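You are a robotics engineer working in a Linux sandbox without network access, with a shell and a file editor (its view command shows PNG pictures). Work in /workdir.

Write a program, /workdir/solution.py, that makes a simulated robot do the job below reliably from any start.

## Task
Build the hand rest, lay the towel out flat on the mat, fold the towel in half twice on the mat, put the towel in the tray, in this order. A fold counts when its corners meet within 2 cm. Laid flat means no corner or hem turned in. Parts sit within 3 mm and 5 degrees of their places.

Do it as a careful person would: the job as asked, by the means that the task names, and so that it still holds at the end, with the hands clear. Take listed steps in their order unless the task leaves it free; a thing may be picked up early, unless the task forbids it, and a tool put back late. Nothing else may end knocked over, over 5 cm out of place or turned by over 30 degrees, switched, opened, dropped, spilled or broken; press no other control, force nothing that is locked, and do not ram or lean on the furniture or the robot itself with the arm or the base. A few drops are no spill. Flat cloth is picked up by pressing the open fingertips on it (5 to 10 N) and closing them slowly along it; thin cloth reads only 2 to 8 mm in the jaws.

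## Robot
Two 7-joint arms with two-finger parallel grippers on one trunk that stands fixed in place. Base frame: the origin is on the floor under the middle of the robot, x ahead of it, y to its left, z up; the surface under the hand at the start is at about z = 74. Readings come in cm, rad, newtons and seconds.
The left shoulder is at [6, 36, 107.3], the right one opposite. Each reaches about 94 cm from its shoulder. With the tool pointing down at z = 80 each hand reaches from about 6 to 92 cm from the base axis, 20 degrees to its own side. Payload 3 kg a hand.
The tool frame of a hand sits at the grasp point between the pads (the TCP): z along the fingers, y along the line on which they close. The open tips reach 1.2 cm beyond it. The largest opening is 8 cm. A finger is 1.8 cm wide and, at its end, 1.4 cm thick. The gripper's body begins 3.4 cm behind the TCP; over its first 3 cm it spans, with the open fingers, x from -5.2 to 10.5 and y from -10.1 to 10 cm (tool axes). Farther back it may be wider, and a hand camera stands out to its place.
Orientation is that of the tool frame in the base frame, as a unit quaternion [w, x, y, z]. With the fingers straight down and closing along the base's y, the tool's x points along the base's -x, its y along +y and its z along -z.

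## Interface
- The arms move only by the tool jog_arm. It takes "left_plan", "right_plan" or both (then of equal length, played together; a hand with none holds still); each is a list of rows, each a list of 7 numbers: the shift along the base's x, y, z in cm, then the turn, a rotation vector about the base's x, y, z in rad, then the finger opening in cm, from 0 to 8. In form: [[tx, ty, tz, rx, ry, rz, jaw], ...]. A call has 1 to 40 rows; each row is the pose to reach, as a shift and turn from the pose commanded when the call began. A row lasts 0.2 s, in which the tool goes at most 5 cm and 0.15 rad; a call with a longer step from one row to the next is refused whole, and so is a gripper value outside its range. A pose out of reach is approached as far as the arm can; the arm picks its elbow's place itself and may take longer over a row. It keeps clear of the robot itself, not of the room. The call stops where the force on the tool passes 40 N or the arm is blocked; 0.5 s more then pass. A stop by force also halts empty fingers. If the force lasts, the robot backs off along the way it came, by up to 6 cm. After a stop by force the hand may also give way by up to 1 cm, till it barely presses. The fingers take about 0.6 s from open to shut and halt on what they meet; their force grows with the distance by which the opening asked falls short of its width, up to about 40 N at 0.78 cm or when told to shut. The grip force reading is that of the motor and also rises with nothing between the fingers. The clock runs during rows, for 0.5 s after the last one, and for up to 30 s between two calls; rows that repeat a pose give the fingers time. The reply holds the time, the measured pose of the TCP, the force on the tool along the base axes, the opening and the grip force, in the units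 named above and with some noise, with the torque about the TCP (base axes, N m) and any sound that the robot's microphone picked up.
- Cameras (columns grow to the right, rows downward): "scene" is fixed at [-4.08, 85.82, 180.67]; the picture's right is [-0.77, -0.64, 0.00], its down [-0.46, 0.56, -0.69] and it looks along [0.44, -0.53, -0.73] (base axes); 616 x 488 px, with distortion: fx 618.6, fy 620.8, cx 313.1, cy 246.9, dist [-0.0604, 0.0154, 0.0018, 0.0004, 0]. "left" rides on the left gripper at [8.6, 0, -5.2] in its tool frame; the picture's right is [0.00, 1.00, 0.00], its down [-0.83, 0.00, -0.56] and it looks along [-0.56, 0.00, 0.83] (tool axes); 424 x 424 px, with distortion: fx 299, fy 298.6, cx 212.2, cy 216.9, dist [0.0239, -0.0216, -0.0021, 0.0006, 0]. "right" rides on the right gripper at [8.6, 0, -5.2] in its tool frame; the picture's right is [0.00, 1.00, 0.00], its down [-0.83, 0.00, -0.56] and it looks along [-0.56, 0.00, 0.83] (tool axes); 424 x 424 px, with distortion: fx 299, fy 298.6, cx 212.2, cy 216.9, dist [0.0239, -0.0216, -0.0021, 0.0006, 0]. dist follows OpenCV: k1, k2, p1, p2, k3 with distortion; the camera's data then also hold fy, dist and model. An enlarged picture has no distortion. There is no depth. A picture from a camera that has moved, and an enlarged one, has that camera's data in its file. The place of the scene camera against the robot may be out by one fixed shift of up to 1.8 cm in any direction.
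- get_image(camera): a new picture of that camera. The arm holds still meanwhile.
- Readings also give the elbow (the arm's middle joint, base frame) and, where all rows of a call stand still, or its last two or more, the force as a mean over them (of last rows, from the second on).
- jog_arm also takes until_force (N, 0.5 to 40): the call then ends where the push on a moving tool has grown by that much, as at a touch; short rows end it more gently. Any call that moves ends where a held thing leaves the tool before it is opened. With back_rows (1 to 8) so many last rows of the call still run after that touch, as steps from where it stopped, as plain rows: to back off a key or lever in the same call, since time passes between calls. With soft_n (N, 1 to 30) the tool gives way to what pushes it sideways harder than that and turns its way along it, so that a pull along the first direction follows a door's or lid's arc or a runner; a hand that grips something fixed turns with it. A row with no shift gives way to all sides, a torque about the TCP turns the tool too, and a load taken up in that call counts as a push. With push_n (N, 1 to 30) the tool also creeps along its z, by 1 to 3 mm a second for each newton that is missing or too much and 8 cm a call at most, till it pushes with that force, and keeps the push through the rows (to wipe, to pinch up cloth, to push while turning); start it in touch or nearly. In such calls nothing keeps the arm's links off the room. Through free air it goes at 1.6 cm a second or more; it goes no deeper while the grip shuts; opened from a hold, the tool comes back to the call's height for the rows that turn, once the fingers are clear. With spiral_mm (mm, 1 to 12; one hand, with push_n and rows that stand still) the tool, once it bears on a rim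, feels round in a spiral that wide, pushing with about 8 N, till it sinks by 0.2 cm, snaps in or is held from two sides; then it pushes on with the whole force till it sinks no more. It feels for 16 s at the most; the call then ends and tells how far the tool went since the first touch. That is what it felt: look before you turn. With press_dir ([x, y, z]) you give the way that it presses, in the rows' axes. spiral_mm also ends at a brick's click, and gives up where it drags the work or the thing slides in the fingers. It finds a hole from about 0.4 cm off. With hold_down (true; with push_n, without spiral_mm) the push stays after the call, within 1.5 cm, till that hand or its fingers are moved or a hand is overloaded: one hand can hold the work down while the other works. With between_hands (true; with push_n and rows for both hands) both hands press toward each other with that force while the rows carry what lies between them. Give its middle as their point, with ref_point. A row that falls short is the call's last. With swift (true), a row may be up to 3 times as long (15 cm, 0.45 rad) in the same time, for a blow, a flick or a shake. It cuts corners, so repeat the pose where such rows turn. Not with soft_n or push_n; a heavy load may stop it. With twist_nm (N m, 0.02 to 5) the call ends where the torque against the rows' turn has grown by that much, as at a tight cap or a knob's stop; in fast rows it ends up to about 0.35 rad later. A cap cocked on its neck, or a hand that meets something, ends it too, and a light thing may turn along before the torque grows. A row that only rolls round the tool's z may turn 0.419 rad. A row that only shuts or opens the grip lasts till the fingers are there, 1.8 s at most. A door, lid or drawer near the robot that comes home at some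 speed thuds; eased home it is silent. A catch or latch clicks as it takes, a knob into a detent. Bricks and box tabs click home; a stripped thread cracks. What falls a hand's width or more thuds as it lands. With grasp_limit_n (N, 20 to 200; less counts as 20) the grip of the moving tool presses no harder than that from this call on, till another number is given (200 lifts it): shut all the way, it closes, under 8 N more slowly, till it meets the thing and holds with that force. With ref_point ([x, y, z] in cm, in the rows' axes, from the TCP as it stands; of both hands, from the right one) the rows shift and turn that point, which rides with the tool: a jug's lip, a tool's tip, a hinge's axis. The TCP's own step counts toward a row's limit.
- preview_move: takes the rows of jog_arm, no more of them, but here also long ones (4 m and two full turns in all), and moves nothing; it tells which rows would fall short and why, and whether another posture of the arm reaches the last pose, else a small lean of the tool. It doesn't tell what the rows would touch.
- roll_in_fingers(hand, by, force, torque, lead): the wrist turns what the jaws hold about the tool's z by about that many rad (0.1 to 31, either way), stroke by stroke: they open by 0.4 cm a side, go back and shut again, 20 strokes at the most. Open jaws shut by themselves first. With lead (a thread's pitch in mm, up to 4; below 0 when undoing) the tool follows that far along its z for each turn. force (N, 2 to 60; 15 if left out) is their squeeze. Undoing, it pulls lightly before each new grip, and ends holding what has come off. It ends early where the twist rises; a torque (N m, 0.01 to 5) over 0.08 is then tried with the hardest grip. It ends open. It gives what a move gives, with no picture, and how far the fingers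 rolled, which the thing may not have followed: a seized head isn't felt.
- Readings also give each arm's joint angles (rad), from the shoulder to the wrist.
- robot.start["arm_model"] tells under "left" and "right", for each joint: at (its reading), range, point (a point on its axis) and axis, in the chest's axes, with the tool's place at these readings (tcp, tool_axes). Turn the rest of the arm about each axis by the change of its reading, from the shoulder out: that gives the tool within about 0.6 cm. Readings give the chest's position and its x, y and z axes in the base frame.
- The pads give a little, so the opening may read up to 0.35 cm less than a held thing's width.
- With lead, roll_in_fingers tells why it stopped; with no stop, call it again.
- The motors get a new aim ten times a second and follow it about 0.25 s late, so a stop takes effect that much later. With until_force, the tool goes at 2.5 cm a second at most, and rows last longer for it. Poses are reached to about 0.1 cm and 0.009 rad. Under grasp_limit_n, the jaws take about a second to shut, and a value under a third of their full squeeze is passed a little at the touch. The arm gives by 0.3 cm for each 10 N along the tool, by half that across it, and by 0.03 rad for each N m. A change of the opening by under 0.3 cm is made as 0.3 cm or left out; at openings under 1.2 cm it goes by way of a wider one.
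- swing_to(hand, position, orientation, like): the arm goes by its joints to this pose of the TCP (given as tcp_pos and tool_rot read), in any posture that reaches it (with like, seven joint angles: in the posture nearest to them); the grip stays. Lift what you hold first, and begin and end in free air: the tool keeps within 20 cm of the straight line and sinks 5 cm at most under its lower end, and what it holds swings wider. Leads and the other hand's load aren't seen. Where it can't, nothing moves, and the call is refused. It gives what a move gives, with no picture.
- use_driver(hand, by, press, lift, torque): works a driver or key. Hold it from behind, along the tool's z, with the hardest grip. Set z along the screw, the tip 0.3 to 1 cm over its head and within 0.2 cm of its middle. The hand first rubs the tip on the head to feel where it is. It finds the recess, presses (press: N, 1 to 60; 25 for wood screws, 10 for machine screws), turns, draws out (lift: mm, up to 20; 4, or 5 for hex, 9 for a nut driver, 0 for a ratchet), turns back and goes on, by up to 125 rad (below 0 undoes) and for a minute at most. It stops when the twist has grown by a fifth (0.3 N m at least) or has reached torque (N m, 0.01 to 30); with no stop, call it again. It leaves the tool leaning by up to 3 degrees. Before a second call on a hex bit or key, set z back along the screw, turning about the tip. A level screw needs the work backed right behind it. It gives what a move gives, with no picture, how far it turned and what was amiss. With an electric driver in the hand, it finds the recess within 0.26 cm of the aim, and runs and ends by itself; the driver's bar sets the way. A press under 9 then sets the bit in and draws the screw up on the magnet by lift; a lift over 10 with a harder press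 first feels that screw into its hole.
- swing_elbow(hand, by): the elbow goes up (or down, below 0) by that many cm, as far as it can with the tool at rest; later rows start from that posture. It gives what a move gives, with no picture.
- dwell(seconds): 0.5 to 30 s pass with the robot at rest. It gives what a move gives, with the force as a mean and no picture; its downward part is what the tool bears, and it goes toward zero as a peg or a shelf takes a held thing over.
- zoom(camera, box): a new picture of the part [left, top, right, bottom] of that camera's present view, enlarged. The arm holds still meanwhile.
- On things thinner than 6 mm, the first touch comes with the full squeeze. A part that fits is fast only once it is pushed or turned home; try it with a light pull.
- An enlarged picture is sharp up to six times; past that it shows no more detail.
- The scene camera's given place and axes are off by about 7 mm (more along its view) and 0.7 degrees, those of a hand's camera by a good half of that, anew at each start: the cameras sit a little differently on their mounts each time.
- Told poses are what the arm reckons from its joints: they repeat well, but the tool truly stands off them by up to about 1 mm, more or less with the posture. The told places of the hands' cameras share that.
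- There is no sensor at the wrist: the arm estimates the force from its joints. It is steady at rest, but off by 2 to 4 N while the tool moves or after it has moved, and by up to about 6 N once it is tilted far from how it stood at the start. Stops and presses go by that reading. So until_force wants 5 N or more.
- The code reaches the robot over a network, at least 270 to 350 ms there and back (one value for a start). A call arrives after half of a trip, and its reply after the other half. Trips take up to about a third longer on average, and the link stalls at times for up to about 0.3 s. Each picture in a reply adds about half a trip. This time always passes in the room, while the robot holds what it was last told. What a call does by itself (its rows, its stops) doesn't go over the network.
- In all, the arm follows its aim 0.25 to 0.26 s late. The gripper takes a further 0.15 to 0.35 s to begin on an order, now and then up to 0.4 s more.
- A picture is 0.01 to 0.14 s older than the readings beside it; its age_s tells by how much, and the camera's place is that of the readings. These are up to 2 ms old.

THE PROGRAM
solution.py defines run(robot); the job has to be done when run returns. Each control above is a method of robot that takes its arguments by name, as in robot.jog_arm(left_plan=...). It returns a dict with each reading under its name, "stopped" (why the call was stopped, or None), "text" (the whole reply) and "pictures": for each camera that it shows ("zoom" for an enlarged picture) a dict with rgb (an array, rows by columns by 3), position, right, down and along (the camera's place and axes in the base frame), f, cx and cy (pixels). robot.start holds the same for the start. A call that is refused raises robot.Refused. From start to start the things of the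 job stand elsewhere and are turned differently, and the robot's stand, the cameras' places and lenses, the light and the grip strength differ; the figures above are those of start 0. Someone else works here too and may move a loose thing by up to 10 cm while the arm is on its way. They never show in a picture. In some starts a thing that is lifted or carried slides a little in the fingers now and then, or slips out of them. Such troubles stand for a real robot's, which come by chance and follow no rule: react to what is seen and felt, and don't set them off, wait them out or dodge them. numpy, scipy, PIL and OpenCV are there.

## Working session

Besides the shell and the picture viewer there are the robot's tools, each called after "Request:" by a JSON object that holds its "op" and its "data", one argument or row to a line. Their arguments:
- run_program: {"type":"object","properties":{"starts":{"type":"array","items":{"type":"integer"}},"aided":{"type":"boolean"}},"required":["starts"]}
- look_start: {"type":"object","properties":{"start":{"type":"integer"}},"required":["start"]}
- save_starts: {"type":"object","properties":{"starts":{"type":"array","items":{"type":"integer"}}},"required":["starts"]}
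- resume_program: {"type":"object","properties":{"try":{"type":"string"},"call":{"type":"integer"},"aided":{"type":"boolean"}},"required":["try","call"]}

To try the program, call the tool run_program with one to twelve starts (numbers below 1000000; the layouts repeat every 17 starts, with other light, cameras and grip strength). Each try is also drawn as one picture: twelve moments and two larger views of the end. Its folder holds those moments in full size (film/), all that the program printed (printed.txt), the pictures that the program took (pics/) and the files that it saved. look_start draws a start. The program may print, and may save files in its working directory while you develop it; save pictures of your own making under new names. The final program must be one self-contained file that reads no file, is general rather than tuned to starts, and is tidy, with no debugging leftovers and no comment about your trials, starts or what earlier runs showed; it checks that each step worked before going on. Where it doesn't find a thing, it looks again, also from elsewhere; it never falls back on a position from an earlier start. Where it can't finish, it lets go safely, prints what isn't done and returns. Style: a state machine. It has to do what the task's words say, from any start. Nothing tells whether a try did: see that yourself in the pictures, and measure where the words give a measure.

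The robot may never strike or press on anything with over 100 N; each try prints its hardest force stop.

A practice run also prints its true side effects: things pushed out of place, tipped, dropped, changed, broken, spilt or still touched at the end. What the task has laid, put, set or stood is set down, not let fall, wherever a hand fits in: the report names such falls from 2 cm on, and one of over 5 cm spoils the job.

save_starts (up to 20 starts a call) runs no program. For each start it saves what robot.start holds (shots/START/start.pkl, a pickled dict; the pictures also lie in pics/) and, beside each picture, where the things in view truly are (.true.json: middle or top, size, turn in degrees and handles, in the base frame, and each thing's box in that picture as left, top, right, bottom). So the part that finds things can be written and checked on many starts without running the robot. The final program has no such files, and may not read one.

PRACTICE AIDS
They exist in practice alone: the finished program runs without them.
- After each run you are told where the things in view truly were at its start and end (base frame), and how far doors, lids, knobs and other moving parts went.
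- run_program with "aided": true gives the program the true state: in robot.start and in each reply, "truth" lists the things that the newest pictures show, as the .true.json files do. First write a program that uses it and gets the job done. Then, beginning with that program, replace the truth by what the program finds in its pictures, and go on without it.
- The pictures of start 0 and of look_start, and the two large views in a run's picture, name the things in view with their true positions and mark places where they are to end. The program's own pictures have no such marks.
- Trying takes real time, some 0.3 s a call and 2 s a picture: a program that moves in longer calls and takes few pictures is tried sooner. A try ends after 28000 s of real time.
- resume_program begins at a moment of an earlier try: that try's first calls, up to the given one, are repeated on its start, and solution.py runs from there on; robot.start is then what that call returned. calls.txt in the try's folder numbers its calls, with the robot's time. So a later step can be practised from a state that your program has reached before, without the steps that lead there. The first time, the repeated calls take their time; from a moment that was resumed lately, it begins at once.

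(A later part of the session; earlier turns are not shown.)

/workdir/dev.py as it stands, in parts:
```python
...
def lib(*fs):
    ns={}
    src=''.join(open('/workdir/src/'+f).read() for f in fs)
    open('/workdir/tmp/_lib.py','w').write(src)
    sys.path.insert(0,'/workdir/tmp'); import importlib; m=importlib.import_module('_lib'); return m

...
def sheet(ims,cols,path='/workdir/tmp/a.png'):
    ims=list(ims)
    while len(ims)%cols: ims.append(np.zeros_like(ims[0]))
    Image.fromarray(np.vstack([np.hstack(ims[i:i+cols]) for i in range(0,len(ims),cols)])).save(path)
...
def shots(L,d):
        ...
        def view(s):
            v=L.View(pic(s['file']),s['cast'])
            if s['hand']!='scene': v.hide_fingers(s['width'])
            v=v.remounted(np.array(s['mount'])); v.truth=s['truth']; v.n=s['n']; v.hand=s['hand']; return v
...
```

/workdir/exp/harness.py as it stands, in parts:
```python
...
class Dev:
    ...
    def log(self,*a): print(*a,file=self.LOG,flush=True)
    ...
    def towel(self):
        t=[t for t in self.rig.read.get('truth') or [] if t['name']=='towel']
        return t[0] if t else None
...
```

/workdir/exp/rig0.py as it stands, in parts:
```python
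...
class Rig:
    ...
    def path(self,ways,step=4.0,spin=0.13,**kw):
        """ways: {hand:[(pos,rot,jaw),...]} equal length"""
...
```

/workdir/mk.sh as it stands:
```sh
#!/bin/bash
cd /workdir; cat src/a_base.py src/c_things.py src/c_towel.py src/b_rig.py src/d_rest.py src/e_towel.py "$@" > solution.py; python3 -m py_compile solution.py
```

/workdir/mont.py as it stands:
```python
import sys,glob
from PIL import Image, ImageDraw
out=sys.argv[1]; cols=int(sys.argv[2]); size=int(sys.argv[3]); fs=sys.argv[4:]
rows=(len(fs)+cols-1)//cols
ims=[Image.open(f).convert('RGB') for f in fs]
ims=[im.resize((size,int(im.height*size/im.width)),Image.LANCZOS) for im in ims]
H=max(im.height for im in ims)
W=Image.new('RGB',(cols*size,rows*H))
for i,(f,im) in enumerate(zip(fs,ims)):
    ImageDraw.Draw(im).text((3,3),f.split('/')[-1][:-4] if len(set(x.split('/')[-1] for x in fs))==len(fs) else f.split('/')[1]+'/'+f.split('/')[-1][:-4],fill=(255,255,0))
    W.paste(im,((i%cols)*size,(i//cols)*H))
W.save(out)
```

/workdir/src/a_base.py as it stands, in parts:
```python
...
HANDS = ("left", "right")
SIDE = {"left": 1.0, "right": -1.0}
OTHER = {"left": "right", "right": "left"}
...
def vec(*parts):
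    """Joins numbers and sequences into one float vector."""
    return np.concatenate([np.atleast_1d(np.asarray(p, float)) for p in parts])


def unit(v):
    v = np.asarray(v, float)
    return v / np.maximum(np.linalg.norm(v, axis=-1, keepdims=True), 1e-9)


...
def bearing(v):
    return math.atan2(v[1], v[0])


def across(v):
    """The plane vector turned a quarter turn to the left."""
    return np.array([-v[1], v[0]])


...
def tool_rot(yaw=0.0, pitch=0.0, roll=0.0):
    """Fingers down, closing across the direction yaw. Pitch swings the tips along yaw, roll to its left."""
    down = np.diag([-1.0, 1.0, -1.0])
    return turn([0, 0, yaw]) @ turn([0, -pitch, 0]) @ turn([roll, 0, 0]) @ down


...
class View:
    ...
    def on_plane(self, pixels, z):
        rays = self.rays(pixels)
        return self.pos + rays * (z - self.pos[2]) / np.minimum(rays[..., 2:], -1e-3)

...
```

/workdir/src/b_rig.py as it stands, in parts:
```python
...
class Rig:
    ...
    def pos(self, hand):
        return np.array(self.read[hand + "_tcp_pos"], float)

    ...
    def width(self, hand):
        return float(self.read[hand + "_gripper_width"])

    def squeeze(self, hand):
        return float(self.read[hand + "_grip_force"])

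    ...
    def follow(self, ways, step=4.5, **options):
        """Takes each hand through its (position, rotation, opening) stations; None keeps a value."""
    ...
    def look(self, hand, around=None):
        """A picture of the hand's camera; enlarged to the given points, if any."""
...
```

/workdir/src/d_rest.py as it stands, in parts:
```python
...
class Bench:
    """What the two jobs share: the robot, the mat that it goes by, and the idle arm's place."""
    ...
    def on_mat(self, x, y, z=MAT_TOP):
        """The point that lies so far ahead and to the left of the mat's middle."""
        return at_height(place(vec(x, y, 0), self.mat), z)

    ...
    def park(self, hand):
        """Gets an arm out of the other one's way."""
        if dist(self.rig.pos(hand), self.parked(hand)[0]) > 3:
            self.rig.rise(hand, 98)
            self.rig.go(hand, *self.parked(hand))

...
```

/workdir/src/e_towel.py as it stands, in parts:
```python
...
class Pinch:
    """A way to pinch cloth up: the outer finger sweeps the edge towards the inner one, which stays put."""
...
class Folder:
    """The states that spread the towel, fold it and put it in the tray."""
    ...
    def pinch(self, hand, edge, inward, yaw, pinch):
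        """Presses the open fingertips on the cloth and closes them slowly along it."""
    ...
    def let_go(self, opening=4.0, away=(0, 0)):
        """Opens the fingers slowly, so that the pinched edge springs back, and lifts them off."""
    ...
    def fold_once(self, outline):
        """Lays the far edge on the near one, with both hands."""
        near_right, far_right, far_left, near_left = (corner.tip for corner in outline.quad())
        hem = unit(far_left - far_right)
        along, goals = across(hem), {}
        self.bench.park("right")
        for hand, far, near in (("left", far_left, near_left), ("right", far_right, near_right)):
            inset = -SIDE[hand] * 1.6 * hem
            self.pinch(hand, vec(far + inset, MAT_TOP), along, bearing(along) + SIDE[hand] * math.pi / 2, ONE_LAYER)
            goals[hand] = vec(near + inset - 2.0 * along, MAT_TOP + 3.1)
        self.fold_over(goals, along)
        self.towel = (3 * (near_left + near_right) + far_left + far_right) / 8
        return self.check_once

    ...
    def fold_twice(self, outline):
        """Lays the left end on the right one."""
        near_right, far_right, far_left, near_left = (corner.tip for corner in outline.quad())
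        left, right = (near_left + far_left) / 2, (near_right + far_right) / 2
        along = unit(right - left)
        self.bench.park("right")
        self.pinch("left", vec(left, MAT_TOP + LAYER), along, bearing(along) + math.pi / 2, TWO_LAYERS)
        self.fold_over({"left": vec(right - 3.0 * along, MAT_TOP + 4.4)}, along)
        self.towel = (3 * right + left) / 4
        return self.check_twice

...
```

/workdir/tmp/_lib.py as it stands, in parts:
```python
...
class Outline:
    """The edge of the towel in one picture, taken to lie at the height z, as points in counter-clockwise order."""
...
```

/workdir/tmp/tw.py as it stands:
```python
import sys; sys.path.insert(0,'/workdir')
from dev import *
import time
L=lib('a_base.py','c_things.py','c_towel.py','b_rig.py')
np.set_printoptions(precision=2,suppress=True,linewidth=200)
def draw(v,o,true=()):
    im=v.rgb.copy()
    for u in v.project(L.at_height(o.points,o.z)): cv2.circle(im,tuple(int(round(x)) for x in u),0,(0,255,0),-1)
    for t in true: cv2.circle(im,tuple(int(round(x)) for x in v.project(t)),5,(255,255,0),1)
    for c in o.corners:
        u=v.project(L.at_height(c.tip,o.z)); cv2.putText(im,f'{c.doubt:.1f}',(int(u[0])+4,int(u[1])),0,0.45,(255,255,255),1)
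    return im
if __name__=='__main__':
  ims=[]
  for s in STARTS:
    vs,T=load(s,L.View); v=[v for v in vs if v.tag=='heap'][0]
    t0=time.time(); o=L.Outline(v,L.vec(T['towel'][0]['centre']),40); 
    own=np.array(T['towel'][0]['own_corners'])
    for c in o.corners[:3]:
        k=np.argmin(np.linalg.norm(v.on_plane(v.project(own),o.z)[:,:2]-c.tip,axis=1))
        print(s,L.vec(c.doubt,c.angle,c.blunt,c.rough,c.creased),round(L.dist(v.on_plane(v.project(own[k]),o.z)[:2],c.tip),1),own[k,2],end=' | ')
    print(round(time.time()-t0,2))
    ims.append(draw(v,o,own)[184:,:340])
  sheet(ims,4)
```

Request:
{"op": "run_program", "data": {
  "starts": [0,2,6,11],
  "aided": true
}}

```text
start 0: the program ran to its end; ended at 931 s after 380 calls; force stops 0; side effects: manicure towel is still touched; picture: runs/024_start0/film.png
truly, at the start (base frame, cm): hand rest foot middle [67.7, 39.2, 75.4], turned 112.0 degrees; hand rest leg middle [37.1, 35.9, 77.1], turned -129.0 degrees; hand rest leg middle [49.1, 50.5, 77.1], turned -24.0 degrees; hand rest cradle middle [46.1, 36.1, 75.3], turned 99.0 degrees; hand rest cushion middle [55.4, 37.7, 75.5], turned -90.0 degrees; towel middle [73.8, -25.1, 76.2], its own corners [[65.0, -31.0, 74.7], [72.4, -21.8, 74.3], [71.6, -10.2, 75.7], [85.7, -30.1, 74.8]], 34% lying open; mat top [53.5, 7.4, 74.2], turned 90.0 degrees; tray top [45.8, -25.0, 74.4], turned -93.0 degrees; tray middle [45.8, -25.0, 75.1], turned -93.0 degrees
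truly, at the end (base frame, cm): hand rest foot middle [62.3, 45.6, 75.4], turned 19.0 degrees; hand rest leg middle [68.8, 47.8, 78.5], turned 140.0 degrees; hand rest leg middle [55.9, 43.3, 78.5], turned -116.0 degrees; hand rest cradle middle [62.3, 45.6, 81.7], turned -161.0 degrees; hand rest cushion middle [62.3, 45.7, 83.7], turned 19.0 degrees; towel middle [45.9, 16.3, 75.8], its own corners [[44.1, 10.0, 76.3], [55.4, 1.3, 74.5], [49.2, 18.4, 74.5], [30.4, 25.4, 73.8]], 38% lying open; mat top [53.5, 7.4, 74.2], turned 90.0 degrees; tray top [46.2, -24.8, 74.4], turned -95.0 degrees; tray middle [46.2, -24.8, 75.1], turned -95.0 degrees; hand rest leaflet middle [90.6, 13.4, 87.3], turned -85.0 degrees
truly, parts that move: light switch rocker turns from -7 (shut) to 7 (open) degrees: 7 at the start, 7 to 7 on the way, 7 at the end
SETBACK 166 the cushion has been moved
end None 205 404.3 320
SETBACK 247 the pinch did not take the cloth
SETBACK 287 stopped in row 13 (left hand): the held thing left the tool;
end UNFINISHED 380 930.5 1079

start 2: the program ran to its end; ended at 833 s after 335 calls; force stops 0; side effects: manicure towel is still touched; picture: runs/024_start2/film.png
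truly, at the start (base frame, cm): hand rest foot middle [59.9, 25.1, 75.4], turned -85.0 degrees; hand rest leg middle [29.7, 30.1, 77.1], turned -113.0 degrees; hand rest leg middle [32.2, 13.2, 77.1], turned -89.0 degrees; hand rest cradle middle [39.5, 26.4, 75.3], turned 110.0 degrees; hand rest cushion middle [51.1, 25.9, 75.5], turned -90.0 degrees; towel middle [69.6, -41.5, 76.1], its own corners [[63.6, -51.1, 77.2], [67.3, -39.6, 74.3], [63.7, -37.3, 74.5], [76.0, -46.3, 77.4]], 27% lying open; mat top [48.5, -7.6, 74.2], turned 90.0 degrees; tray top [41.7, -38.3, 74.4], turned -96.0 degrees; tray middle [41.7, -38.3, 75.1], turned -96.0 degrees; hand rest leaflet middle [79.3, 1.2, 87.3], turned -86.0 degrees
truly, at the end (base frame, cm): hand rest foot middle [57.7, 30.6, 75.4], turned -161.0 degrees; hand rest leg middle [51.3, 28.4, 78.5], turned -164.0 degrees; hand rest cradle middle [57.8, 30.6, 81.7], turned -161.0 degrees; hand rest cushion middle [57.9, 30.6, 83.7], turned 19.0 degrees; towel middle [37.6, -15.7, 75.7], its own corners [[37.3, -23.4, 76.3], [42.6, -7.1, 74.5], [52.6, -6.8, 74.8], [46.1, -23.1, 74.5]], 39% lying open; mat top [48.5, -7.6, 74.2], turned 90.0 degrees; tray top [41.7, -38.3, 74.4], turned -96.0 degrees; tray middle [41.7, -38.3, 75.1], turned -96.0 degrees
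end None 188 402.2 332
SETBACK 262 the pinch did not take the cloth
SETBACK 284 stopped in row 1 (left hand): the arm was blocked (arm near 
end UNFINISHED 335 832.4 948

start 6: the program ran to its end; ended at 857 s after 344 calls; force stops 0; side effects: manicure towel is still touched; picture: runs/024_start6/film.png
truly, at the start (base frame, cm): hand rest foot middle [61.9, 20.2, 75.4], turned -89.0 degrees; hand rest leg middle [37.6, 24.8, 77.1], turned 108.0 degrees; hand rest leg middle [40.6, 30.2, 77.1], turned 66.0 degrees; hand rest cradle middle [38.3, 9.4, 75.4], turned -86.0 degrees; hand rest cushion middle [52.6, 17.2, 75.5], turned 82.0 degrees; towel middle [72.7, -38.1, 76.0], its own corners [[64.7, -46.0, 75.2], [69.9, -35.7, 74.3], [66.3, -35.2, 74.6], [85.2, -36.6, 74.3]], 29% lying open; mat top [48.5, -12.6, 74.2], turned 90.0 degrees; tray top [47.4, -43.9, 74.4], turned -94.0 degrees; tray middle [47.4, -43.9, 75.1], turned -94.0 degrees; hand rest leaflet middle [82.2, 5.9, 87.3], turned -75.0 degrees
truly, at the end (base frame, cm): hand rest leg middle [63.6, 27.5, 78.5], turned 41.0 degrees; hand rest cradle middle [57.2, 25.3, 81.7], turned 19.0 degrees; hand rest cushion middle [57.3, 25.3, 83.7], turned -162.0 degrees; towel middle [42.1, -20.0, 75.4], its own corners [[51.1, -4.9, 74.5], [45.8, -18.9, 74.5], [28.7, -35.9, 74.5], [49.5, -22.7, 76.7]], 43% lying open; mat top [48.5, -12.6, 74.2], turned 90.0 degrees; tray top [47.4, -43.9, 74.4], turned -94.0 degrees; tray middle [47.4, -43.9, 75.1], turned -94.0 degrees; hand rest leaflet middle [82.2, 5.9, 87.3], turned -75.0 degrees
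truly, parts that move: light switch rocker turns from -7 (shut) to 7 (open) degrees: 7 at the start, 7 to 7 on the way, 7 at the end
end None 185 388.4 327
SETBACK 319 the corner is not where it was
SETBACK 332 the pinch did not take the cloth
end UNFINISHED 344 857.2 954

start 11: the program ran to its end; ended at 754 s after 322 calls; force stops 0; side effects: none; picture: runs/024_start11/film.png
truly, at the start (base frame, cm): hand rest foot middle [67.3, 19.7, 75.5], turned -72.0 degrees; hand rest leg middle [64.0, 37.8, 77.1], turned 37.0 degrees; hand rest leg middle [38.4, 20.8, 77.1], turned 20.0 degrees; hand rest cradle middle [46.2, 27.9, 75.3], turned -89.0 degrees; hand rest cushion middle [53.2, 28.0, 75.5], turned -88.0 degrees; towel middle [70.5, -35.3, 76.2], its own corners [[66.9, -44.3, 74.3], [71.1, -31.7, 74.3], [63.2, -32.6, 75.6], [84.1, -31.7, 74.3]], 30% lying open; mat top [53.5, -2.6, 74.2], turned 90.0 degrees; tray top [46.5, -34.5, 74.4], turned -94.0 degrees; tray middle [46.5, -34.5, 75.1], turned -94.0 degrees
truly, at the end (base frame, cm): hand rest foot middle [62.5, 35.2, 75.4], turned -162.0 degrees; hand rest leg middle [56.1, 33.0, 78.5], turned -50.0 degrees; hand rest leg middle [69.0, 37.3, 78.5], turned -70.0 degrees; hand rest cradle middle [62.6, 35.2, 81.7], turned 18.0 degrees; hand rest cushion middle [62.6, 35.2, 83.7], turned 18.0 degrees; towel middle [52.2, -2.7, 74.5], its own corners [[37.3, -17.1, 74.5], [37.7, 12.0, 74.5], [67.0, 12.0, 74.5], [66.6, -17.7, 74.5]], 100% lying open; mat top [53.5, -2.6, 74.2], turned 90.0 degrees; tray top [46.5, -34.5, 74.4], turned -94.0 degrees; tray middle [46.5, -34.5, 75.1], turned -94.0 degrees
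truly, parts that move: light switch rocker turns from -7 (shut) to 7 (open) degrees: 7 at the start, 7 to 7 on the way, 7 at the end
end None 187 364.0 305
SETBACK 248 the corner is not where it was
SETBACK 278 the pinch did not take the cloth
SETBACK 317 the pinch did not take the cloth
end UNFINISHED 322 753.6 883
```

```bash
cd /workdir; cat > lg.sh <<'EOF'
#!/bin/bash
# lg.sh RUN_startS [from-regex]
sed -n "/^${2:-begin}/,\$p" /workdir/runs/$1/log.txt | cut -c1-${3:-190}
EOF
chmod +x lg.sh; ./lg.sh 024_start0; grep -c SHORT runs/024_*/log.txt
```

```text
begin 205 404.3
  218 found tray [ 45.76 -24.91  74.    -0.04]  err [-0.04  0.09  0.  ] -89.6 tilt 0
look_over 218 431.6
  220 outline area 295 open 0.34 len  sides None (d0.7 e0.1) (d1.5 e0.3) (d2.4 e10.7) (d2.7 e6.2) (d3.2 e0.5)
lift 220 433.8
  222 corner right [ 75.4  -33.95  74.93] doubt 2.5 err [10.4  -2.95  0.23]
  227 pinched  [ 75.06 -31.37  77.21] ('right', 0.6, 14.7) 
trail 227 447.1
  227 trail   ('right', 0) 
regrasp 229 463.6
  231 outline area 303 open 0.34 len 23.6 sides None (d0.6 e0.2 r22) (d3.0 e8.7 r23) (d5.2 e0.1 r24) (d6.7 e10.4 r15) (d7.3 e8.4 r5)
  240 outline area 302 open 0.35 len  sides None (d0.7 e0.3) (d0.9 e8.7) (d1.1 e0.2) (d2.0 e9.1) (d2.7 e9.9)
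lift 240 486.8
  242 corner left [46.2  10.47 74.83] doubt 0.8 err [-0.1  -0.13  0.03]
  247 pinched  [45.3   8.01 77.1 ] ('left', 0.0, 31.2) 
SETBACK 247 the pinch did not take the cloth
recover 247 501.1
look_over 252 520.7
  254 outline area 304 open 0.35 len  sides None (d0.9 e8.8) (d0.9 e0.2) (d1.0 e0.2) (d2.1 e9.1) (d2.5 e9.4)
take_pair 254 523.9
  257 corner left [56.52 -0.72 75.23] doubt 3.1 err [ 3.82 -7.92  0.03]
  262 pinched  [54.06  0.08 77.23] ('left', 0.5, 11.0) 
  264 corner right [ 35.6  -13.89  77.33] doubt 2.2 err [-7.2  -3.59  2.83]
  269 pinched  [ 37.12 -11.94  78.68] ('right', 0.46, 40.1) 
lay_out 269 557.1
  271 lay  [ 1.   10.96  0.5   0.46] True 
look_over 273 576.4
  278 outline area 383 open 0.43 len  sides None (d1.0 e0.1) (d1.1 e0.2) (d1.2 e8.7) (d2.6 e12.2) (d2.6 e1.2)
lift 278 585.0
  281 corner left [48.52 16.35 74.63] doubt 1.0 err [-0.08 -0.05 -0.07]
  286 pinched  [50.49 14.79 77.11] ('left', 0.26, 8.5) 
trail 286 604.1
  286 trail   ('left', 1) 
   STOP 287 stopped in row 13 (left hand): the held thing left the tool; the commanded pose is now the measured one
SETBACK 287 stopped in row 13 (left hand): the held thing left the tool; the commanded pose is now the measured one
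recover 287 607.4
look_over 291 616.3
  295 outline area 360 open 0.41 len  sides None (d1.5 e4.2) (d2.6 e9.6) (d2.8 e0.1) (d3.3 e0.1) (d3.7 e3.5)
lift 295 622.5
  301 pinched  [55.2  10.31 77.61] ('left', 0.67, 17.2) 
trail 301 654.1
  301 trail   ('left', 2) 
regrasp 304 672.1
  306 outline area 227 open 0.29 len 16.0 sides None (d3.5 e0.4 r16) (d6.0 e0.4 r12) (d6.6 e0.3 r14)
  315 outline area 289 open 0.33 len  sides None (d1.4 e9.8) (d2.5 e0.2) (d2.5 e0.3) (d4.5 e0.3) (d5.4 e0.5)
lift 315 695.7
  321 pinched  [37.9  15.74 77.99] ('left', 0.67, 4.2) 
trail 321 725.1
  321 trail   ('left', 0) 
regrasp 323 740.6
  325 outline area 397 open 0.43 len 30.1 sides None (d1.1 e0.3 r25) (d1.2 e0.2 r30) (d2.0 e10.2 r26)
  334 outline area 395 open 0.45 len  sides None (d1.0 e0.3) (d1.4 e0.3) (d1.9 e10.1) (d3.9 e3.9) (d4.0 e3.1)
lift 334 765.1
  340 pinched  [45.02 13.41 77.53] ('left', 0.86, 22.2) 
trail 340 789.5
  340 trail   ('left', 1) 
regrasp 342 803.0
  344 outline area 214 open 0.26 len 18.5 sides None (d1.3 e0.2 r18) (d2.9 e8.4 r16) (d4.0 e0.2 r18)
  353 outline area 238 open 0.27 len  sides None (d1.3 e0.3) (d1.8 e0.3) (d2.3 e5.2) (d3.4 e14.6) (d3.8 e5.7)
lift 353 835.6
   STOP 357 stopped in row 13 (left hand): the held thing left the tool; the commanded pose is now the measured one
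  360 pinched  [43.75 15.21 78.08] ('left', 0.36, 40.1) 
trail 360 864.3
  360 trail   ('left', 2) 
regrasp 363 882.2
  365 outline area 327 open 0.4 len 29.8 sides None (d2.3 e0.3 r30) (d3.4 e8.8 r3) (d4.3 e0.3 r17) (d4.6 e4.8 r27)
  374 outline area 364 open 0.41 len  sides None (d1.4 e0.1) (d2.1 e0.4) (d2.6 e5.0) (d3.5 e4.7) (d4.3 e0.3)
lift 374 906.4
  380 pinched  [46.19 16.07 78.  ] ('left', 0.89, 35.5) 
runs/024_start0/log.txt:1
runs/024_start11/log.txt:0
runs/024_start2/log.txt:1
runs/024_start6/log.txt:0
```

```bash
cd /workdir && cat > tmp/ov.py <<'EOF'
import sys; sys.path.insert(0,'/workdir'); sys.path.insert(0,'/workdir/tmp')
from tw import *
# ov.py cols size run... : all overview pictures of the towel phase
cols=int(sys.argv[1]); size=int(sys.argv[2]); ims=[]
for run in sys.argv[3:]:
    run,*rng=run.split(':'); lo,hi=map(int,(rng+['0','9999'][len(rng):]))
    for s in shots(L,run):
        if s['state'] in('look_over','regrasp','check_once','check_twice','check_tray') and lo<=s['n']<=hi and s['width']>7 :
            v=s.view(); t=[t for t in s['truth'] or [] if t['name']=='towel']
            try: im=draw(v,L.Outline(v,v.on_plane(v.c,74.6),40),np.array(t[0]['own_corners']) if t else ())
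            except L.Setback: im=v.rgb.copy()
            im=cv2.resize(im[:370,22:392],(size,size),interpolation=cv2.INTER_AREA)
            cv2.putText(im,f"{run[9:]}:{s['n']} {s['state'][:7]}",(3,14),0,0.5,(255,255,0),1); ims.append(im)
sheet(ims,cols)
EOF
python3 tmp/ov.py 6 280 024_start0 024_start2
```

```text
(no output)
```

View /workdir/tmp/a.png

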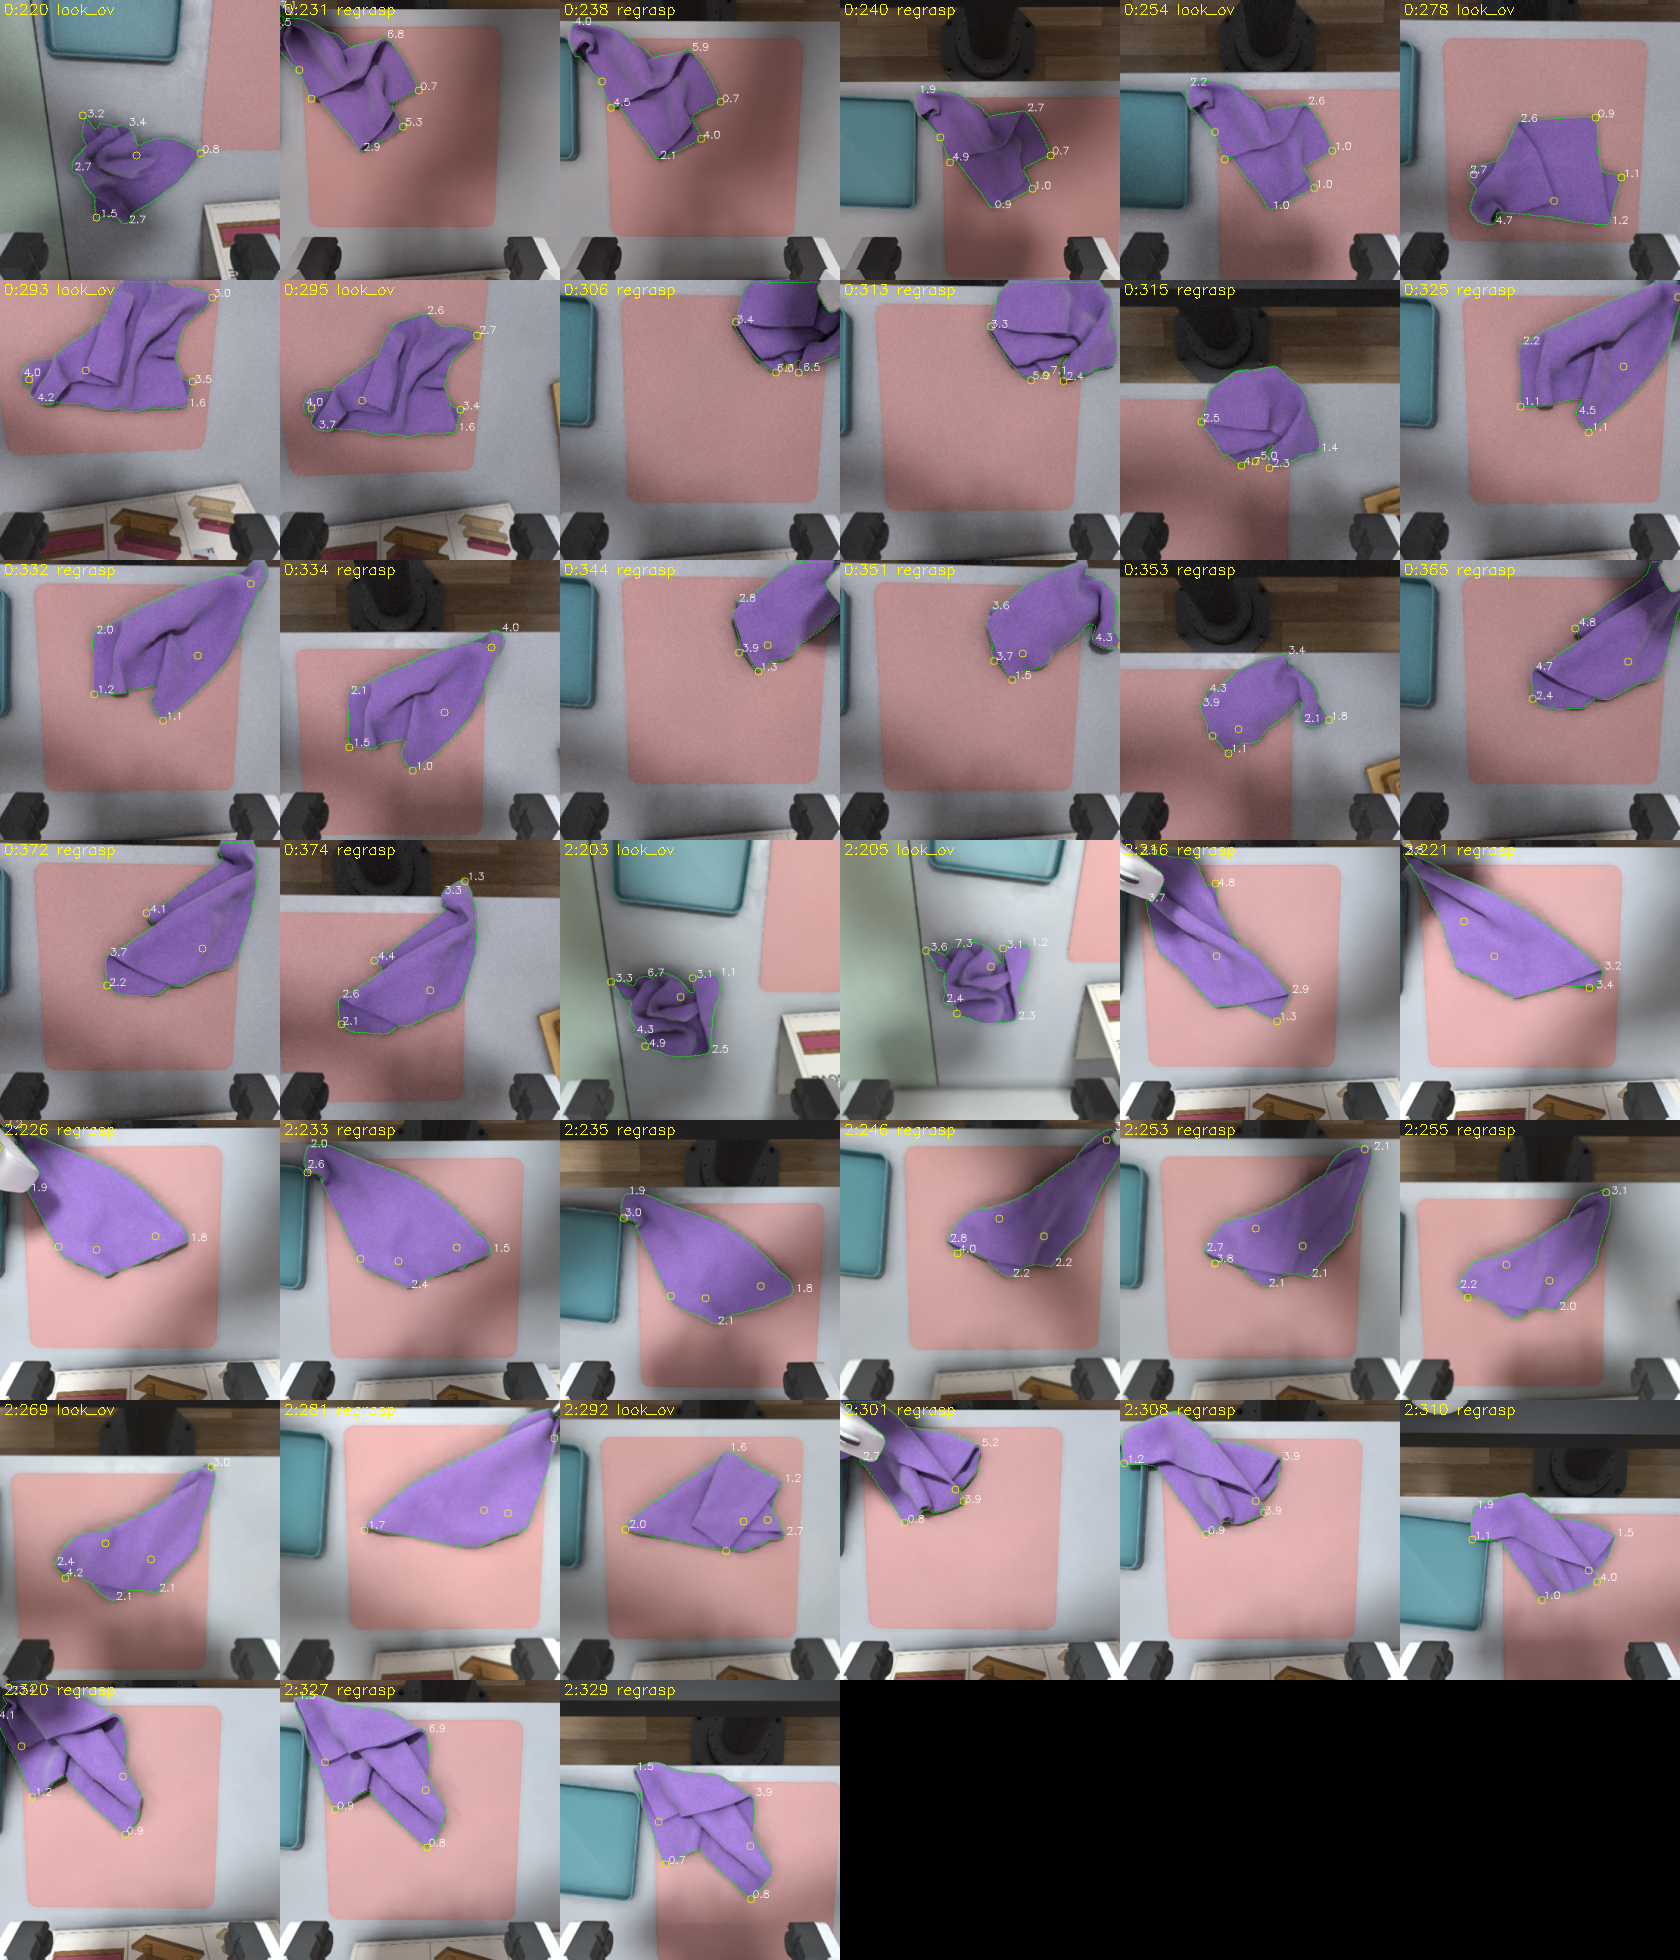

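```bash
cd /workdir && ./lg.sh 024_start11 | grep -v "^trail\|^regrasp\|^recover" ; echo; ./lg.sh 024_start2 | grep -B6 -A1 "SETBACK"; grep -h SHORT runs/024_*/log.txt; ./lg.sh 024_start6 | grep -B2 "SETBACK"
```

```text
begin 187 364.0
  200 found tray [ 46.56 -34.48  74.    -0.06]  err [0.06 0.02 0.  ] -89.4 tilt 0
look_over 200 389.1
  202 outline area 254 open 0.3 len  sides None (d1.1 e6.0) (d1.5 e0.1) (d4.1 e3.6) (d6.6 e1.8)
lift 202 391.3
  204 corner right [ 61.67 -26.88  75.13] doubt 1.6 err [-1.53  5.72 -0.47]
  209 pinched  [ 64.26 -26.69  77.05] ('right', 0.48, 36.8) 
  209 trail   ('right', 1) 
  214 outline area 274 open 0.31 len 34.2 sides None (d2.6 e0.2 r34) (d3.5 e7.1 r1)
  215 trail   ('right', 2) 
  220 outline area 328 open 0.36 len 35.3 sides None (d3.3 e1.7 r5) (d5.2 e0.3 r35) (d8.6 e0.4 r16)
  221 trail   ('right', 0) 
  225 outline area 313 open 0.34 len 37.8 sides None (d4.0 e4.8 r3) (d5.2 e0.1 r38)
  226 trail   ('right', 1) 
  230 outline area 319 open 0.36 len 36.9 sides None (d1.0 e4.2 r10) (d4.3 e2.3 r1) (d4.5 e0.8 r37)
  231 trail   ('right', 2) 
  236 outline area 341 open 0.37 len 30.2 sides None (d0.9 e0.3 r21) (d1.5 e9.0 r27) (d3.0 e3.1 r30) (d3.6 e2.7 r2) (d4.1 e0.3 r27)
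  245 outline area 341 open 0.39 len  sides None (d0.9 e0.2) (d2.3 e3.3) (d2.8 e7.5) (d3.3 e2.2) (d3.6 e0.6)
lift 245 541.9
SETBACK 248 the corner is not where it was
look_over 252 565.3
  254 outline area 341 open 0.39 len  sides None (d0.8 e0.1) (d2.6 e7.6) (d3.1 e2.1) (d3.7 e0.7)
lift 254 568.3
  257 corner left [42.45  0.79 74.73] doubt 0.8 err [ 0.15 -0.11  0.23]
  262 pinched  [43.23 -1.66 77.07] ('left', 0.31, 37.0) 
  262 trail   ('left', 0) 
  266 outline area 480 open 0.53 len 38.9 sides None (d0.8 e0.1 r39) (d3.9 e13.7 r31) (d4.8 e0.6 r3)
  267 trail   ('left', 1) 
  271 outline area 541 open 0.58 len 38.4 sides None (d0.8 e0.2 r28) (d1.9 e0.1 r38) (d3.6 e1.2 r3) (d3.8 e1.8 r4)
  273 corner right [ 48.48 -10.34  74.63] doubt 1.2 err [-0.02  0.26  0.13]
  278 pinched  [49.1  -7.84 77.15] ('right', 0.11, 0.1) 
SETBACK 278 the pinch did not take the cloth
look_over 285 663.8
  287 outline area 509 open 0.58 len  sides None (d1.0 e0.2) (d1.0 e0.2) (d1.9 e0.2)
take_pair 287 667.2
  290 corner left [37.29 15.72 74.73] doubt 1.3 err [-0.01  0.02 -0.37]
  295 pinched  [39.21 13.94 77.18] ('left', 0.42, 11.8) 
  297 corner right [ 48.47 -10.16  74.63] doubt 1.2 err [-0.03  0.24  0.13]
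  302 pinched  [49.24 -7.74 77.13] ('right', 0.33, 8.2) 
lay_out 302 698.8
  304 lay  [-1.   13.29  0.42  0.31] False 
look_over 306 715.6
  311 outline area 881 open 1.0 len  sides [29.16 29.46 29.25 28.9 ] (d0.9 e0.3) (d1.0 e0.2) (d1.2 e0.1) (d1.6 e0.2)
      own [[37.3, -17.1, 74.5], [37.7, 11.9, 74.5], [67.2, 12.0, 74.5], [66.6, -17.7, 74.5]]
fold_once 311 723.8
  317 pinched  [64.35 10.55 76.8 ] ('left', 0.0, 29.3) 
SETBACK 317 the pinch did not take the cloth

regrasp 244 562.9
  246 outline area 320 open 0.35 len 31.1 sides None (d2.2 e5.5 r21) (d2.2 e9.2 r27) (d2.6 e3.0 r31) (d3.4 e3.0 r3) (d3.4 e1.8 r4)
  255 outline area 321 open 0.36 len  sides None (d2.0 e5.7) (d2.2 e2.7) (d3.1 e0.4)
lift 255 586.0
  257 corner right [ 46.81 -17.66  75.13] doubt 2.4 err [-1.99 -1.66  0.63]
  262 pinched  [ 46.18 -15.15  77.28] ('right', 0.0, 18.8) 
SETBACK 262 the pinch did not take the cloth
recover 262 601.5
--
regrasp 279 654.3
  281 outline area 408 open 0.44 len 35.0 sides None (d1.6 e0.4 r35) (d5.1 e4.6 r4)
trail 282 662.4
  282 trail   ('left', 1) 
   SHORT 283 left n: row 3 (row 3: the arm can't take that pose from this posture; short by 0.5 cm and 0.017 rad)
   STOP 284 stopped in row 1 (left hand): the arm was blocked (arm near the robot's body); the commanded pose is now the m
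SETBACK 284 stopped in row 1 (left hand): the arm was blocked (arm near the robot's body); the commanded pose is now the measured one
recover 284 665.5
   SHORT 131 left n: row 16 (row 16: joint 1 at its end (1 is at the shoulder); short by 1.0 cm and 0.052 rad)
   SHORT 283 left n: row 3 (row 3: the arm can't take that pose from this posture; short by 0.5 cm and 0.017 rad)
  316 outline area 397 open 0.46 len  sides None (d0.9 e0.3) (d1.4 e0.2) (d2.1 e1.3) (d2.8 e11.2) (d3.0 e6.8)
lift 316 775.8
SETBACK 319 the corner is not where it was
--
  327 corner right [ 48.35 -25.11  75.43] doubt 1.3 err [-0.05  0.09 -0.17]
  332 pinched  [ 46.49 -23.32  77.54] ('right', 0.0, 24.1) 
SETBACK 332 the pinch did not take the cloth
```

```bash
cd /workdir
cat > exp/p2.py <<'EOF'
import os
def setup(robot,mat):
    bench=Bench(robot); bench.mat=vec(mat,74,0); rig=bench.rig; D=Dev(rig); f=Folder(bench); f.tray=vec(bench.on_mat(-7,-32,74),0); f.towel=bench.on_mat(0,0)
    return bench,rig,D,f
def own(D): return np.array(D.towel()['own_corners'])
def run(robot):
    bench,rig,D,f=setup(robot,(53.5,-2.6))
    k=int(os.getcwd().split('/')[-1][:3]) if os.getcwd().split('/')[-1][:3].isdigit() else 0
    t=robot.start['time_s']; part=0 if t<720.5 else 1 if t<723.6 else 2
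    print(os.getcwd(),t,part,time.strftime('%X'))
    V=[[(3,.3,0,7),(3,.3,.35,7)],[(3.5,.3,.4,7),(3.5,-.8,0,8)],[(4,.3,.4,7),(3,.3,0,10)]][part]
    rig.look('right')
    for h in HANDS:
        bench.park(OTHER[h])
        for rep in range(2):
          for site in ('corner','hem'):
            for v in V:
                C=own(D); m=C.mean(0)[:2]; s=SIDE[h]
                way=1 if rep==0 else -1
                i=np.argmax((C[:,:2]-m)@vec(way,s)); j=np.argmax((C[:,:2]-m)@vec(way,-s)); c=C[i]
                if site=='corner': inw=unit(m-c[:2]); p=c[:2]-0.2*inw
                else: e=unit((C[j]-c)[:2]); inw=across(e)*np.sign(across(e)@(m-c[:2])); p=c[:2]+1.6*e-0.1*inw
                yaw=bearing(inw)+s*math.pi/2*(1 if site=='corner' or way>0 else -1)
                P=Pinch(*v,0.6,0.12)
                try: f.pinch(h,vec(p,74.6),inw,yaw,P); ok=1
                except Setback as e: ok=0
                w0,g=rig.width(h),rig.squeeze(h); a=rig.pos(h)
                rig.follow({h:[(a+vec(inw*1.5,5),)]},2.0); rig.look(h); rel=own(D)[i]-rig.pos(h); w1=rig.width(h)
                rig.follow({h:[(a+vec(0,0,0.3),tool_rot(yaw))]},2.0); f.let_go(); rig.look(h)
                print(h[0],site[0],v,'w',w0,w1,'g',round(g),'tip',np.round([rel[:2]@inw,rel[2]],1),'after',np.round((own(D)[i]-c)[:2]@inw,1),own(D)[i][2])
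    print(time.strftime('%X'))
EOF
./mk.sh exp/harness.py exp/p2.py; sed -n 307,312p runs/024_start11/calls.txt
```

```text
307 717.0 s jog_arm
308 719.9 s jog_arm
309 721.2 s jog_arm
310 723.8 s jog_arm
311 724.1 s get_image
312 727.8 s jog_arm
```

```bash
cd /workdir && sed -i "s/^    rig.look('right')$/    f.look_down('right',f.towel)/" exp/p2.py && ./mk.sh exp/harness.py exp/p2.py
```

```text
(no output)
```

Request:
{"op": "resume_program", "data": {
  "try": "024_start11",
  "call": 308,
  "aided": true
}}

```text
start 11: the program ran to its end; ended at 1028 s after 166 calls; force stops 0; side effects: none; picture: runs/025_start11/film.png
truly, at the start (base frame, cm): hand rest foot middle [67.3, 19.7, 75.5], turned -72.0 degrees; hand rest leg middle [64.0, 37.8, 77.1], turned 37.0 degrees; hand rest leg middle [38.4, 20.8, 77.1], turned 20.0 degrees; hand rest cradle middle [46.2, 27.9, 75.3], turned -89.0 degrees; hand rest cushion middle [53.2, 28.0, 75.5], turned -88.0 degrees; towel middle [70.5, -35.3, 76.2], its own corners [[66.9, -44.3, 74.3], [71.1, -31.7, 74.3], [63.2, -32.6, 75.6], [84.1, -31.7, 74.3]], 30% lying open; mat top [53.5, -2.6, 74.2], turned 90.0 degrees; tray top [46.5, -34.5, 74.4], turned -94.0 degrees; tray middle [46.5, -34.5, 75.1], turned -94.0 degrees
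truly, at the end (base frame, cm): hand rest foot middle [62.5, 35.2, 75.4], turned -162.0 degrees; hand rest leg middle [56.1, 33.0, 78.5], turned -50.0 degrees; hand rest leg middle [69.0, 37.3, 78.5], turned -70.0 degrees; hand rest cradle middle [62.6, 35.2, 81.7], turned 18.0 degrees; hand rest cushion middle [62.6, 35.2, 83.7], turned 18.0 degrees; towel middle [52.2, -2.8, 74.5], its own corners [[37.2, -16.7, 74.8], [37.9, 11.3, 74.5], [67.5, 10.5, 74.9], [66.3, -18.2, 74.5]], 96% lying open; mat top [53.5, -2.6, 74.2], turned 90.0 degrees; tray top [46.5, -34.5, 74.4], turned -94.0 degrees; tray middle [46.5, -34.5, 75.1], turned -94.0 degrees
truly, parts that move: light switch rocker turns from -7 (shut) to 7 (open) degrees: 7 at the start, 7 to 7 on the way, 7 at the end
/workdir/runs/025_start11 719.9 0 09:16:17
l c (3, 0.3, 0, 7) w 0.24 0.24 g 37 tip [ 0.  -1.1] after 0.4 75.6
l c (3, 0.3, 0.35, 7) w 0.35 0.35 g 5 tip [ 0.1 -0.7] after -0.1 75.5
l h (3, 0.3, 0, 7) w 0.42 0.42 g 37 tip [-0.1 -1.3] after -0.9 74.5
l h (3, 0.3, 0.35, 7) w 0.29 0.29 g 37 tip [ 0.  -0.1] after 0.2 75.0
l c (3, 0.3, 0, 7) w 0.4 0.4 g 8 tip [-0.1 -1.3] after -0.4 74.7
l c (3, 0.3, 0.35, 7) w 0.35 0.35 g 12 tip [ 0.1 -1.1] after -0.1 74.8
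l h (3, 0.3, 0, 7) w 0.4 0.4 g 9 tip [-0.1 -1.2] after -0.0 74.5
l h (3, 0.3, 0.35, 7) w 0.29 0.29 g 37 tip [ 0.  -1.2] after 0.1 74.5
r c (3, 0.3, 0, 7) w 0.4 0.4 g 9 tip [-0.1 -1.4] after -0.1 74.5
r c (3, 0.3, 0.35, 7) w 0.35 0.35 g 12 tip [ 0.2 -1.2] after -0.4 74.8
r h (3, 0.3, 0, 7) w 0.48 0.46 g 6 tip [-0.2 -1.4] after -0.0 74.5
r h (3, 0.3, 0.35, 7) w 0.35 0.35 g 9 tip [0. 0.] after 0.2 74.5
r c (3, 0.3, 0, 7) w 0.22 0.22 g 37 tip [-0.  -1.3] after -0.1 75.0
r c (3, 0.3, 0.35, 7) w 0.31 0.31 g 8 tip [ 0.2 -0.8] after -0.2 75.2
r h (3, 0.3, 0, 7) w 0.33 0.33 g 12 tip [-0.1 -0. ] after -0.1 74.9
r h (3, 0.3, 0.35, 7) w 0.37 0.37 g 12 tip [-0.1  0. ] after -0.1 74.8
09:21:27
```

Request:
{"op": "resume_program", "data": {
  "try": "024_start11",
  "call": 309,
  "aided": true
}}

```text
start 11: the program ran to its end; ended at 1062 s after 168 calls; force stops 3, the hardest at 40 N; side effects: none; picture: runs/026_start11/film.png
truly, at the start (base frame, cm): hand rest foot middle [67.3, 19.7, 75.5], turned -72.0 degrees; hand rest leg middle [64.0, 37.8, 77.1], turned 37.0 degrees; hand rest leg middle [38.4, 20.8, 77.1], turned 20.0 degrees; hand rest cradle middle [46.2, 27.9, 75.3], turned -89.0 degrees; hand rest cushion middle [53.2, 28.0, 75.5], turned -88.0 degrees; towel middle [70.5, -35.3, 76.2], its own corners [[66.9, -44.3, 74.3], [71.1, -31.7, 74.3], [63.2, -32.6, 75.6], [84.1, -31.7, 74.3]], 30% lying open; mat top [53.5, -2.6, 74.2], turned 90.0 degrees; tray top [46.5, -34.5, 74.4], turned -94.0 degrees; tray middle [46.5, -34.5, 75.1], turned -94.0 degrees
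truly, at the end (base frame, cm): hand rest foot middle [62.5, 35.2, 75.4], turned -162.0 degrees; hand rest leg middle [69.0, 37.3, 78.5], turned -70.0 degrees; hand rest cradle middle [62.6, 35.2, 81.7], turned 18.0 degrees; hand rest cushion middle [62.6, 35.2, 83.7], turned 18.0 degrees; towel middle [51.9, -2.6, 74.7], its own corners [[36.8, -15.0, 74.5], [37.9, 11.2, 74.5], [67.3, 11.0, 74.5], [62.9, -16.9, 74.5]], 91% lying open; mat top [53.5, -2.6, 74.2], turned 90.0 degrees; tray top [46.5, -34.5, 74.4], turned -94.0 degrees; tray middle [46.5, -34.5, 75.1], turned -94.0 degrees
/workdir/runs/026_start11 721.2 1 09:22:02
l c (3.5, 0.3, 0.4, 7) w 0.33 0.33 g 6 tip [ 0.1 -0.7] after 0.1 75.3
l c (3.5, -0.8, 0, 8) w 0.07 0.07 g 0 tip [-5.  -7.1] after 0.5 74.7
l h (3.5, 0.3, 0.4, 7) w 0.4 0.4 g 36 tip [ 0.  -0.9] after -0.8 74.5
l h (3.5, -0.8, 0, 8) w 0.37 0.37 g 8 tip [-0.2 -2. ] after 0.2 74.5
l c (3.5, 0.3, 0.4, 7) w 0.51 0.51 g 5 tip [ 0. -1.] after -0.5 74.5
l c (3.5, -0.8, 0, 8) w 0.44 0.44 g 37 tip [-0.6 -2.2] after 0.4 74.5
l h (3.5, 0.3, 0.4, 7) w 0.44 0.44 g 36 tip [ 0.1 -1. ] after -0.5 74.5
l h (3.5, -0.8, 0, 8) w 0.37 0.35 g 5 tip [-1.3 -2.1] after 2.4 74.5
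r c (3.5, 0.3, 0.4, 7) w 0.46 0.46 g 5 tip [ 0.1 -1.2] after -0.2 74.5
r c (3.5, -0.8, 0, 8) w 0.44 0.44 g 37 tip [-0.6 -2.3] after -0.4 74.5
r h (3.5, 0.3, 0.4, 7) w 0.4 0.4 g 37 tip [ 0.1 -1. ] after -0.1 74.5
r h (3.5, -0.8, 0, 8) w 0.48 0.48 g 9 tip [-0.5 -2.8] after 3.4 74.5
r c (3.5, 0.3, 0.4, 7) w 0.48 0.48 g 4 tip [ 0.  -1.2] after -1.1 74.5
r c (3.5, -0.8, 0, 8) w 0.0 0.0 g 29 tip [-5.  -7.7] after 0.6 74.5
r h (3.5, 0.3, 0.4, 7) w 0.57 0.57 g 6 tip [-0.1 -1. ] after -0.6 74.5
r h (3.5, -0.8, 0, 8) w 0.37 0.37 g 9 tip [-0.3 -1.9] after 0.4 74.5
09:27:37
```

```bash
cd /workdir && grep -h STOP runs/025_start11/log.txt runs/026_start11/log.txt | cut -c1-150; grep -n "force\|stop" runs/026_start11/calls.txt | head; python3 mont.py tmp/a.png 8 212 $(ls runs/025_start11/pics/*.png | sed -n '2,17p') $(ls runs/026_start11/pics/*.png | sed -n '2,17p')
```

```text
   STOP 18 stopped in row 2 (left hand): the held thing left the tool; the commanded pose is now the measured one
   STOP 128 stopped in row 6 (right hand): the force on the tool passed its limit at 40 N (the readings are from after the
   STOP 129 stopped in row 6 (right hand): the force on the tool passed its limit at 40 N (the readings are from after the
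   STOP 150 stopped in row 12 (right hand): the force on the tool passed its limit at 40 N (the readings are from after th
```

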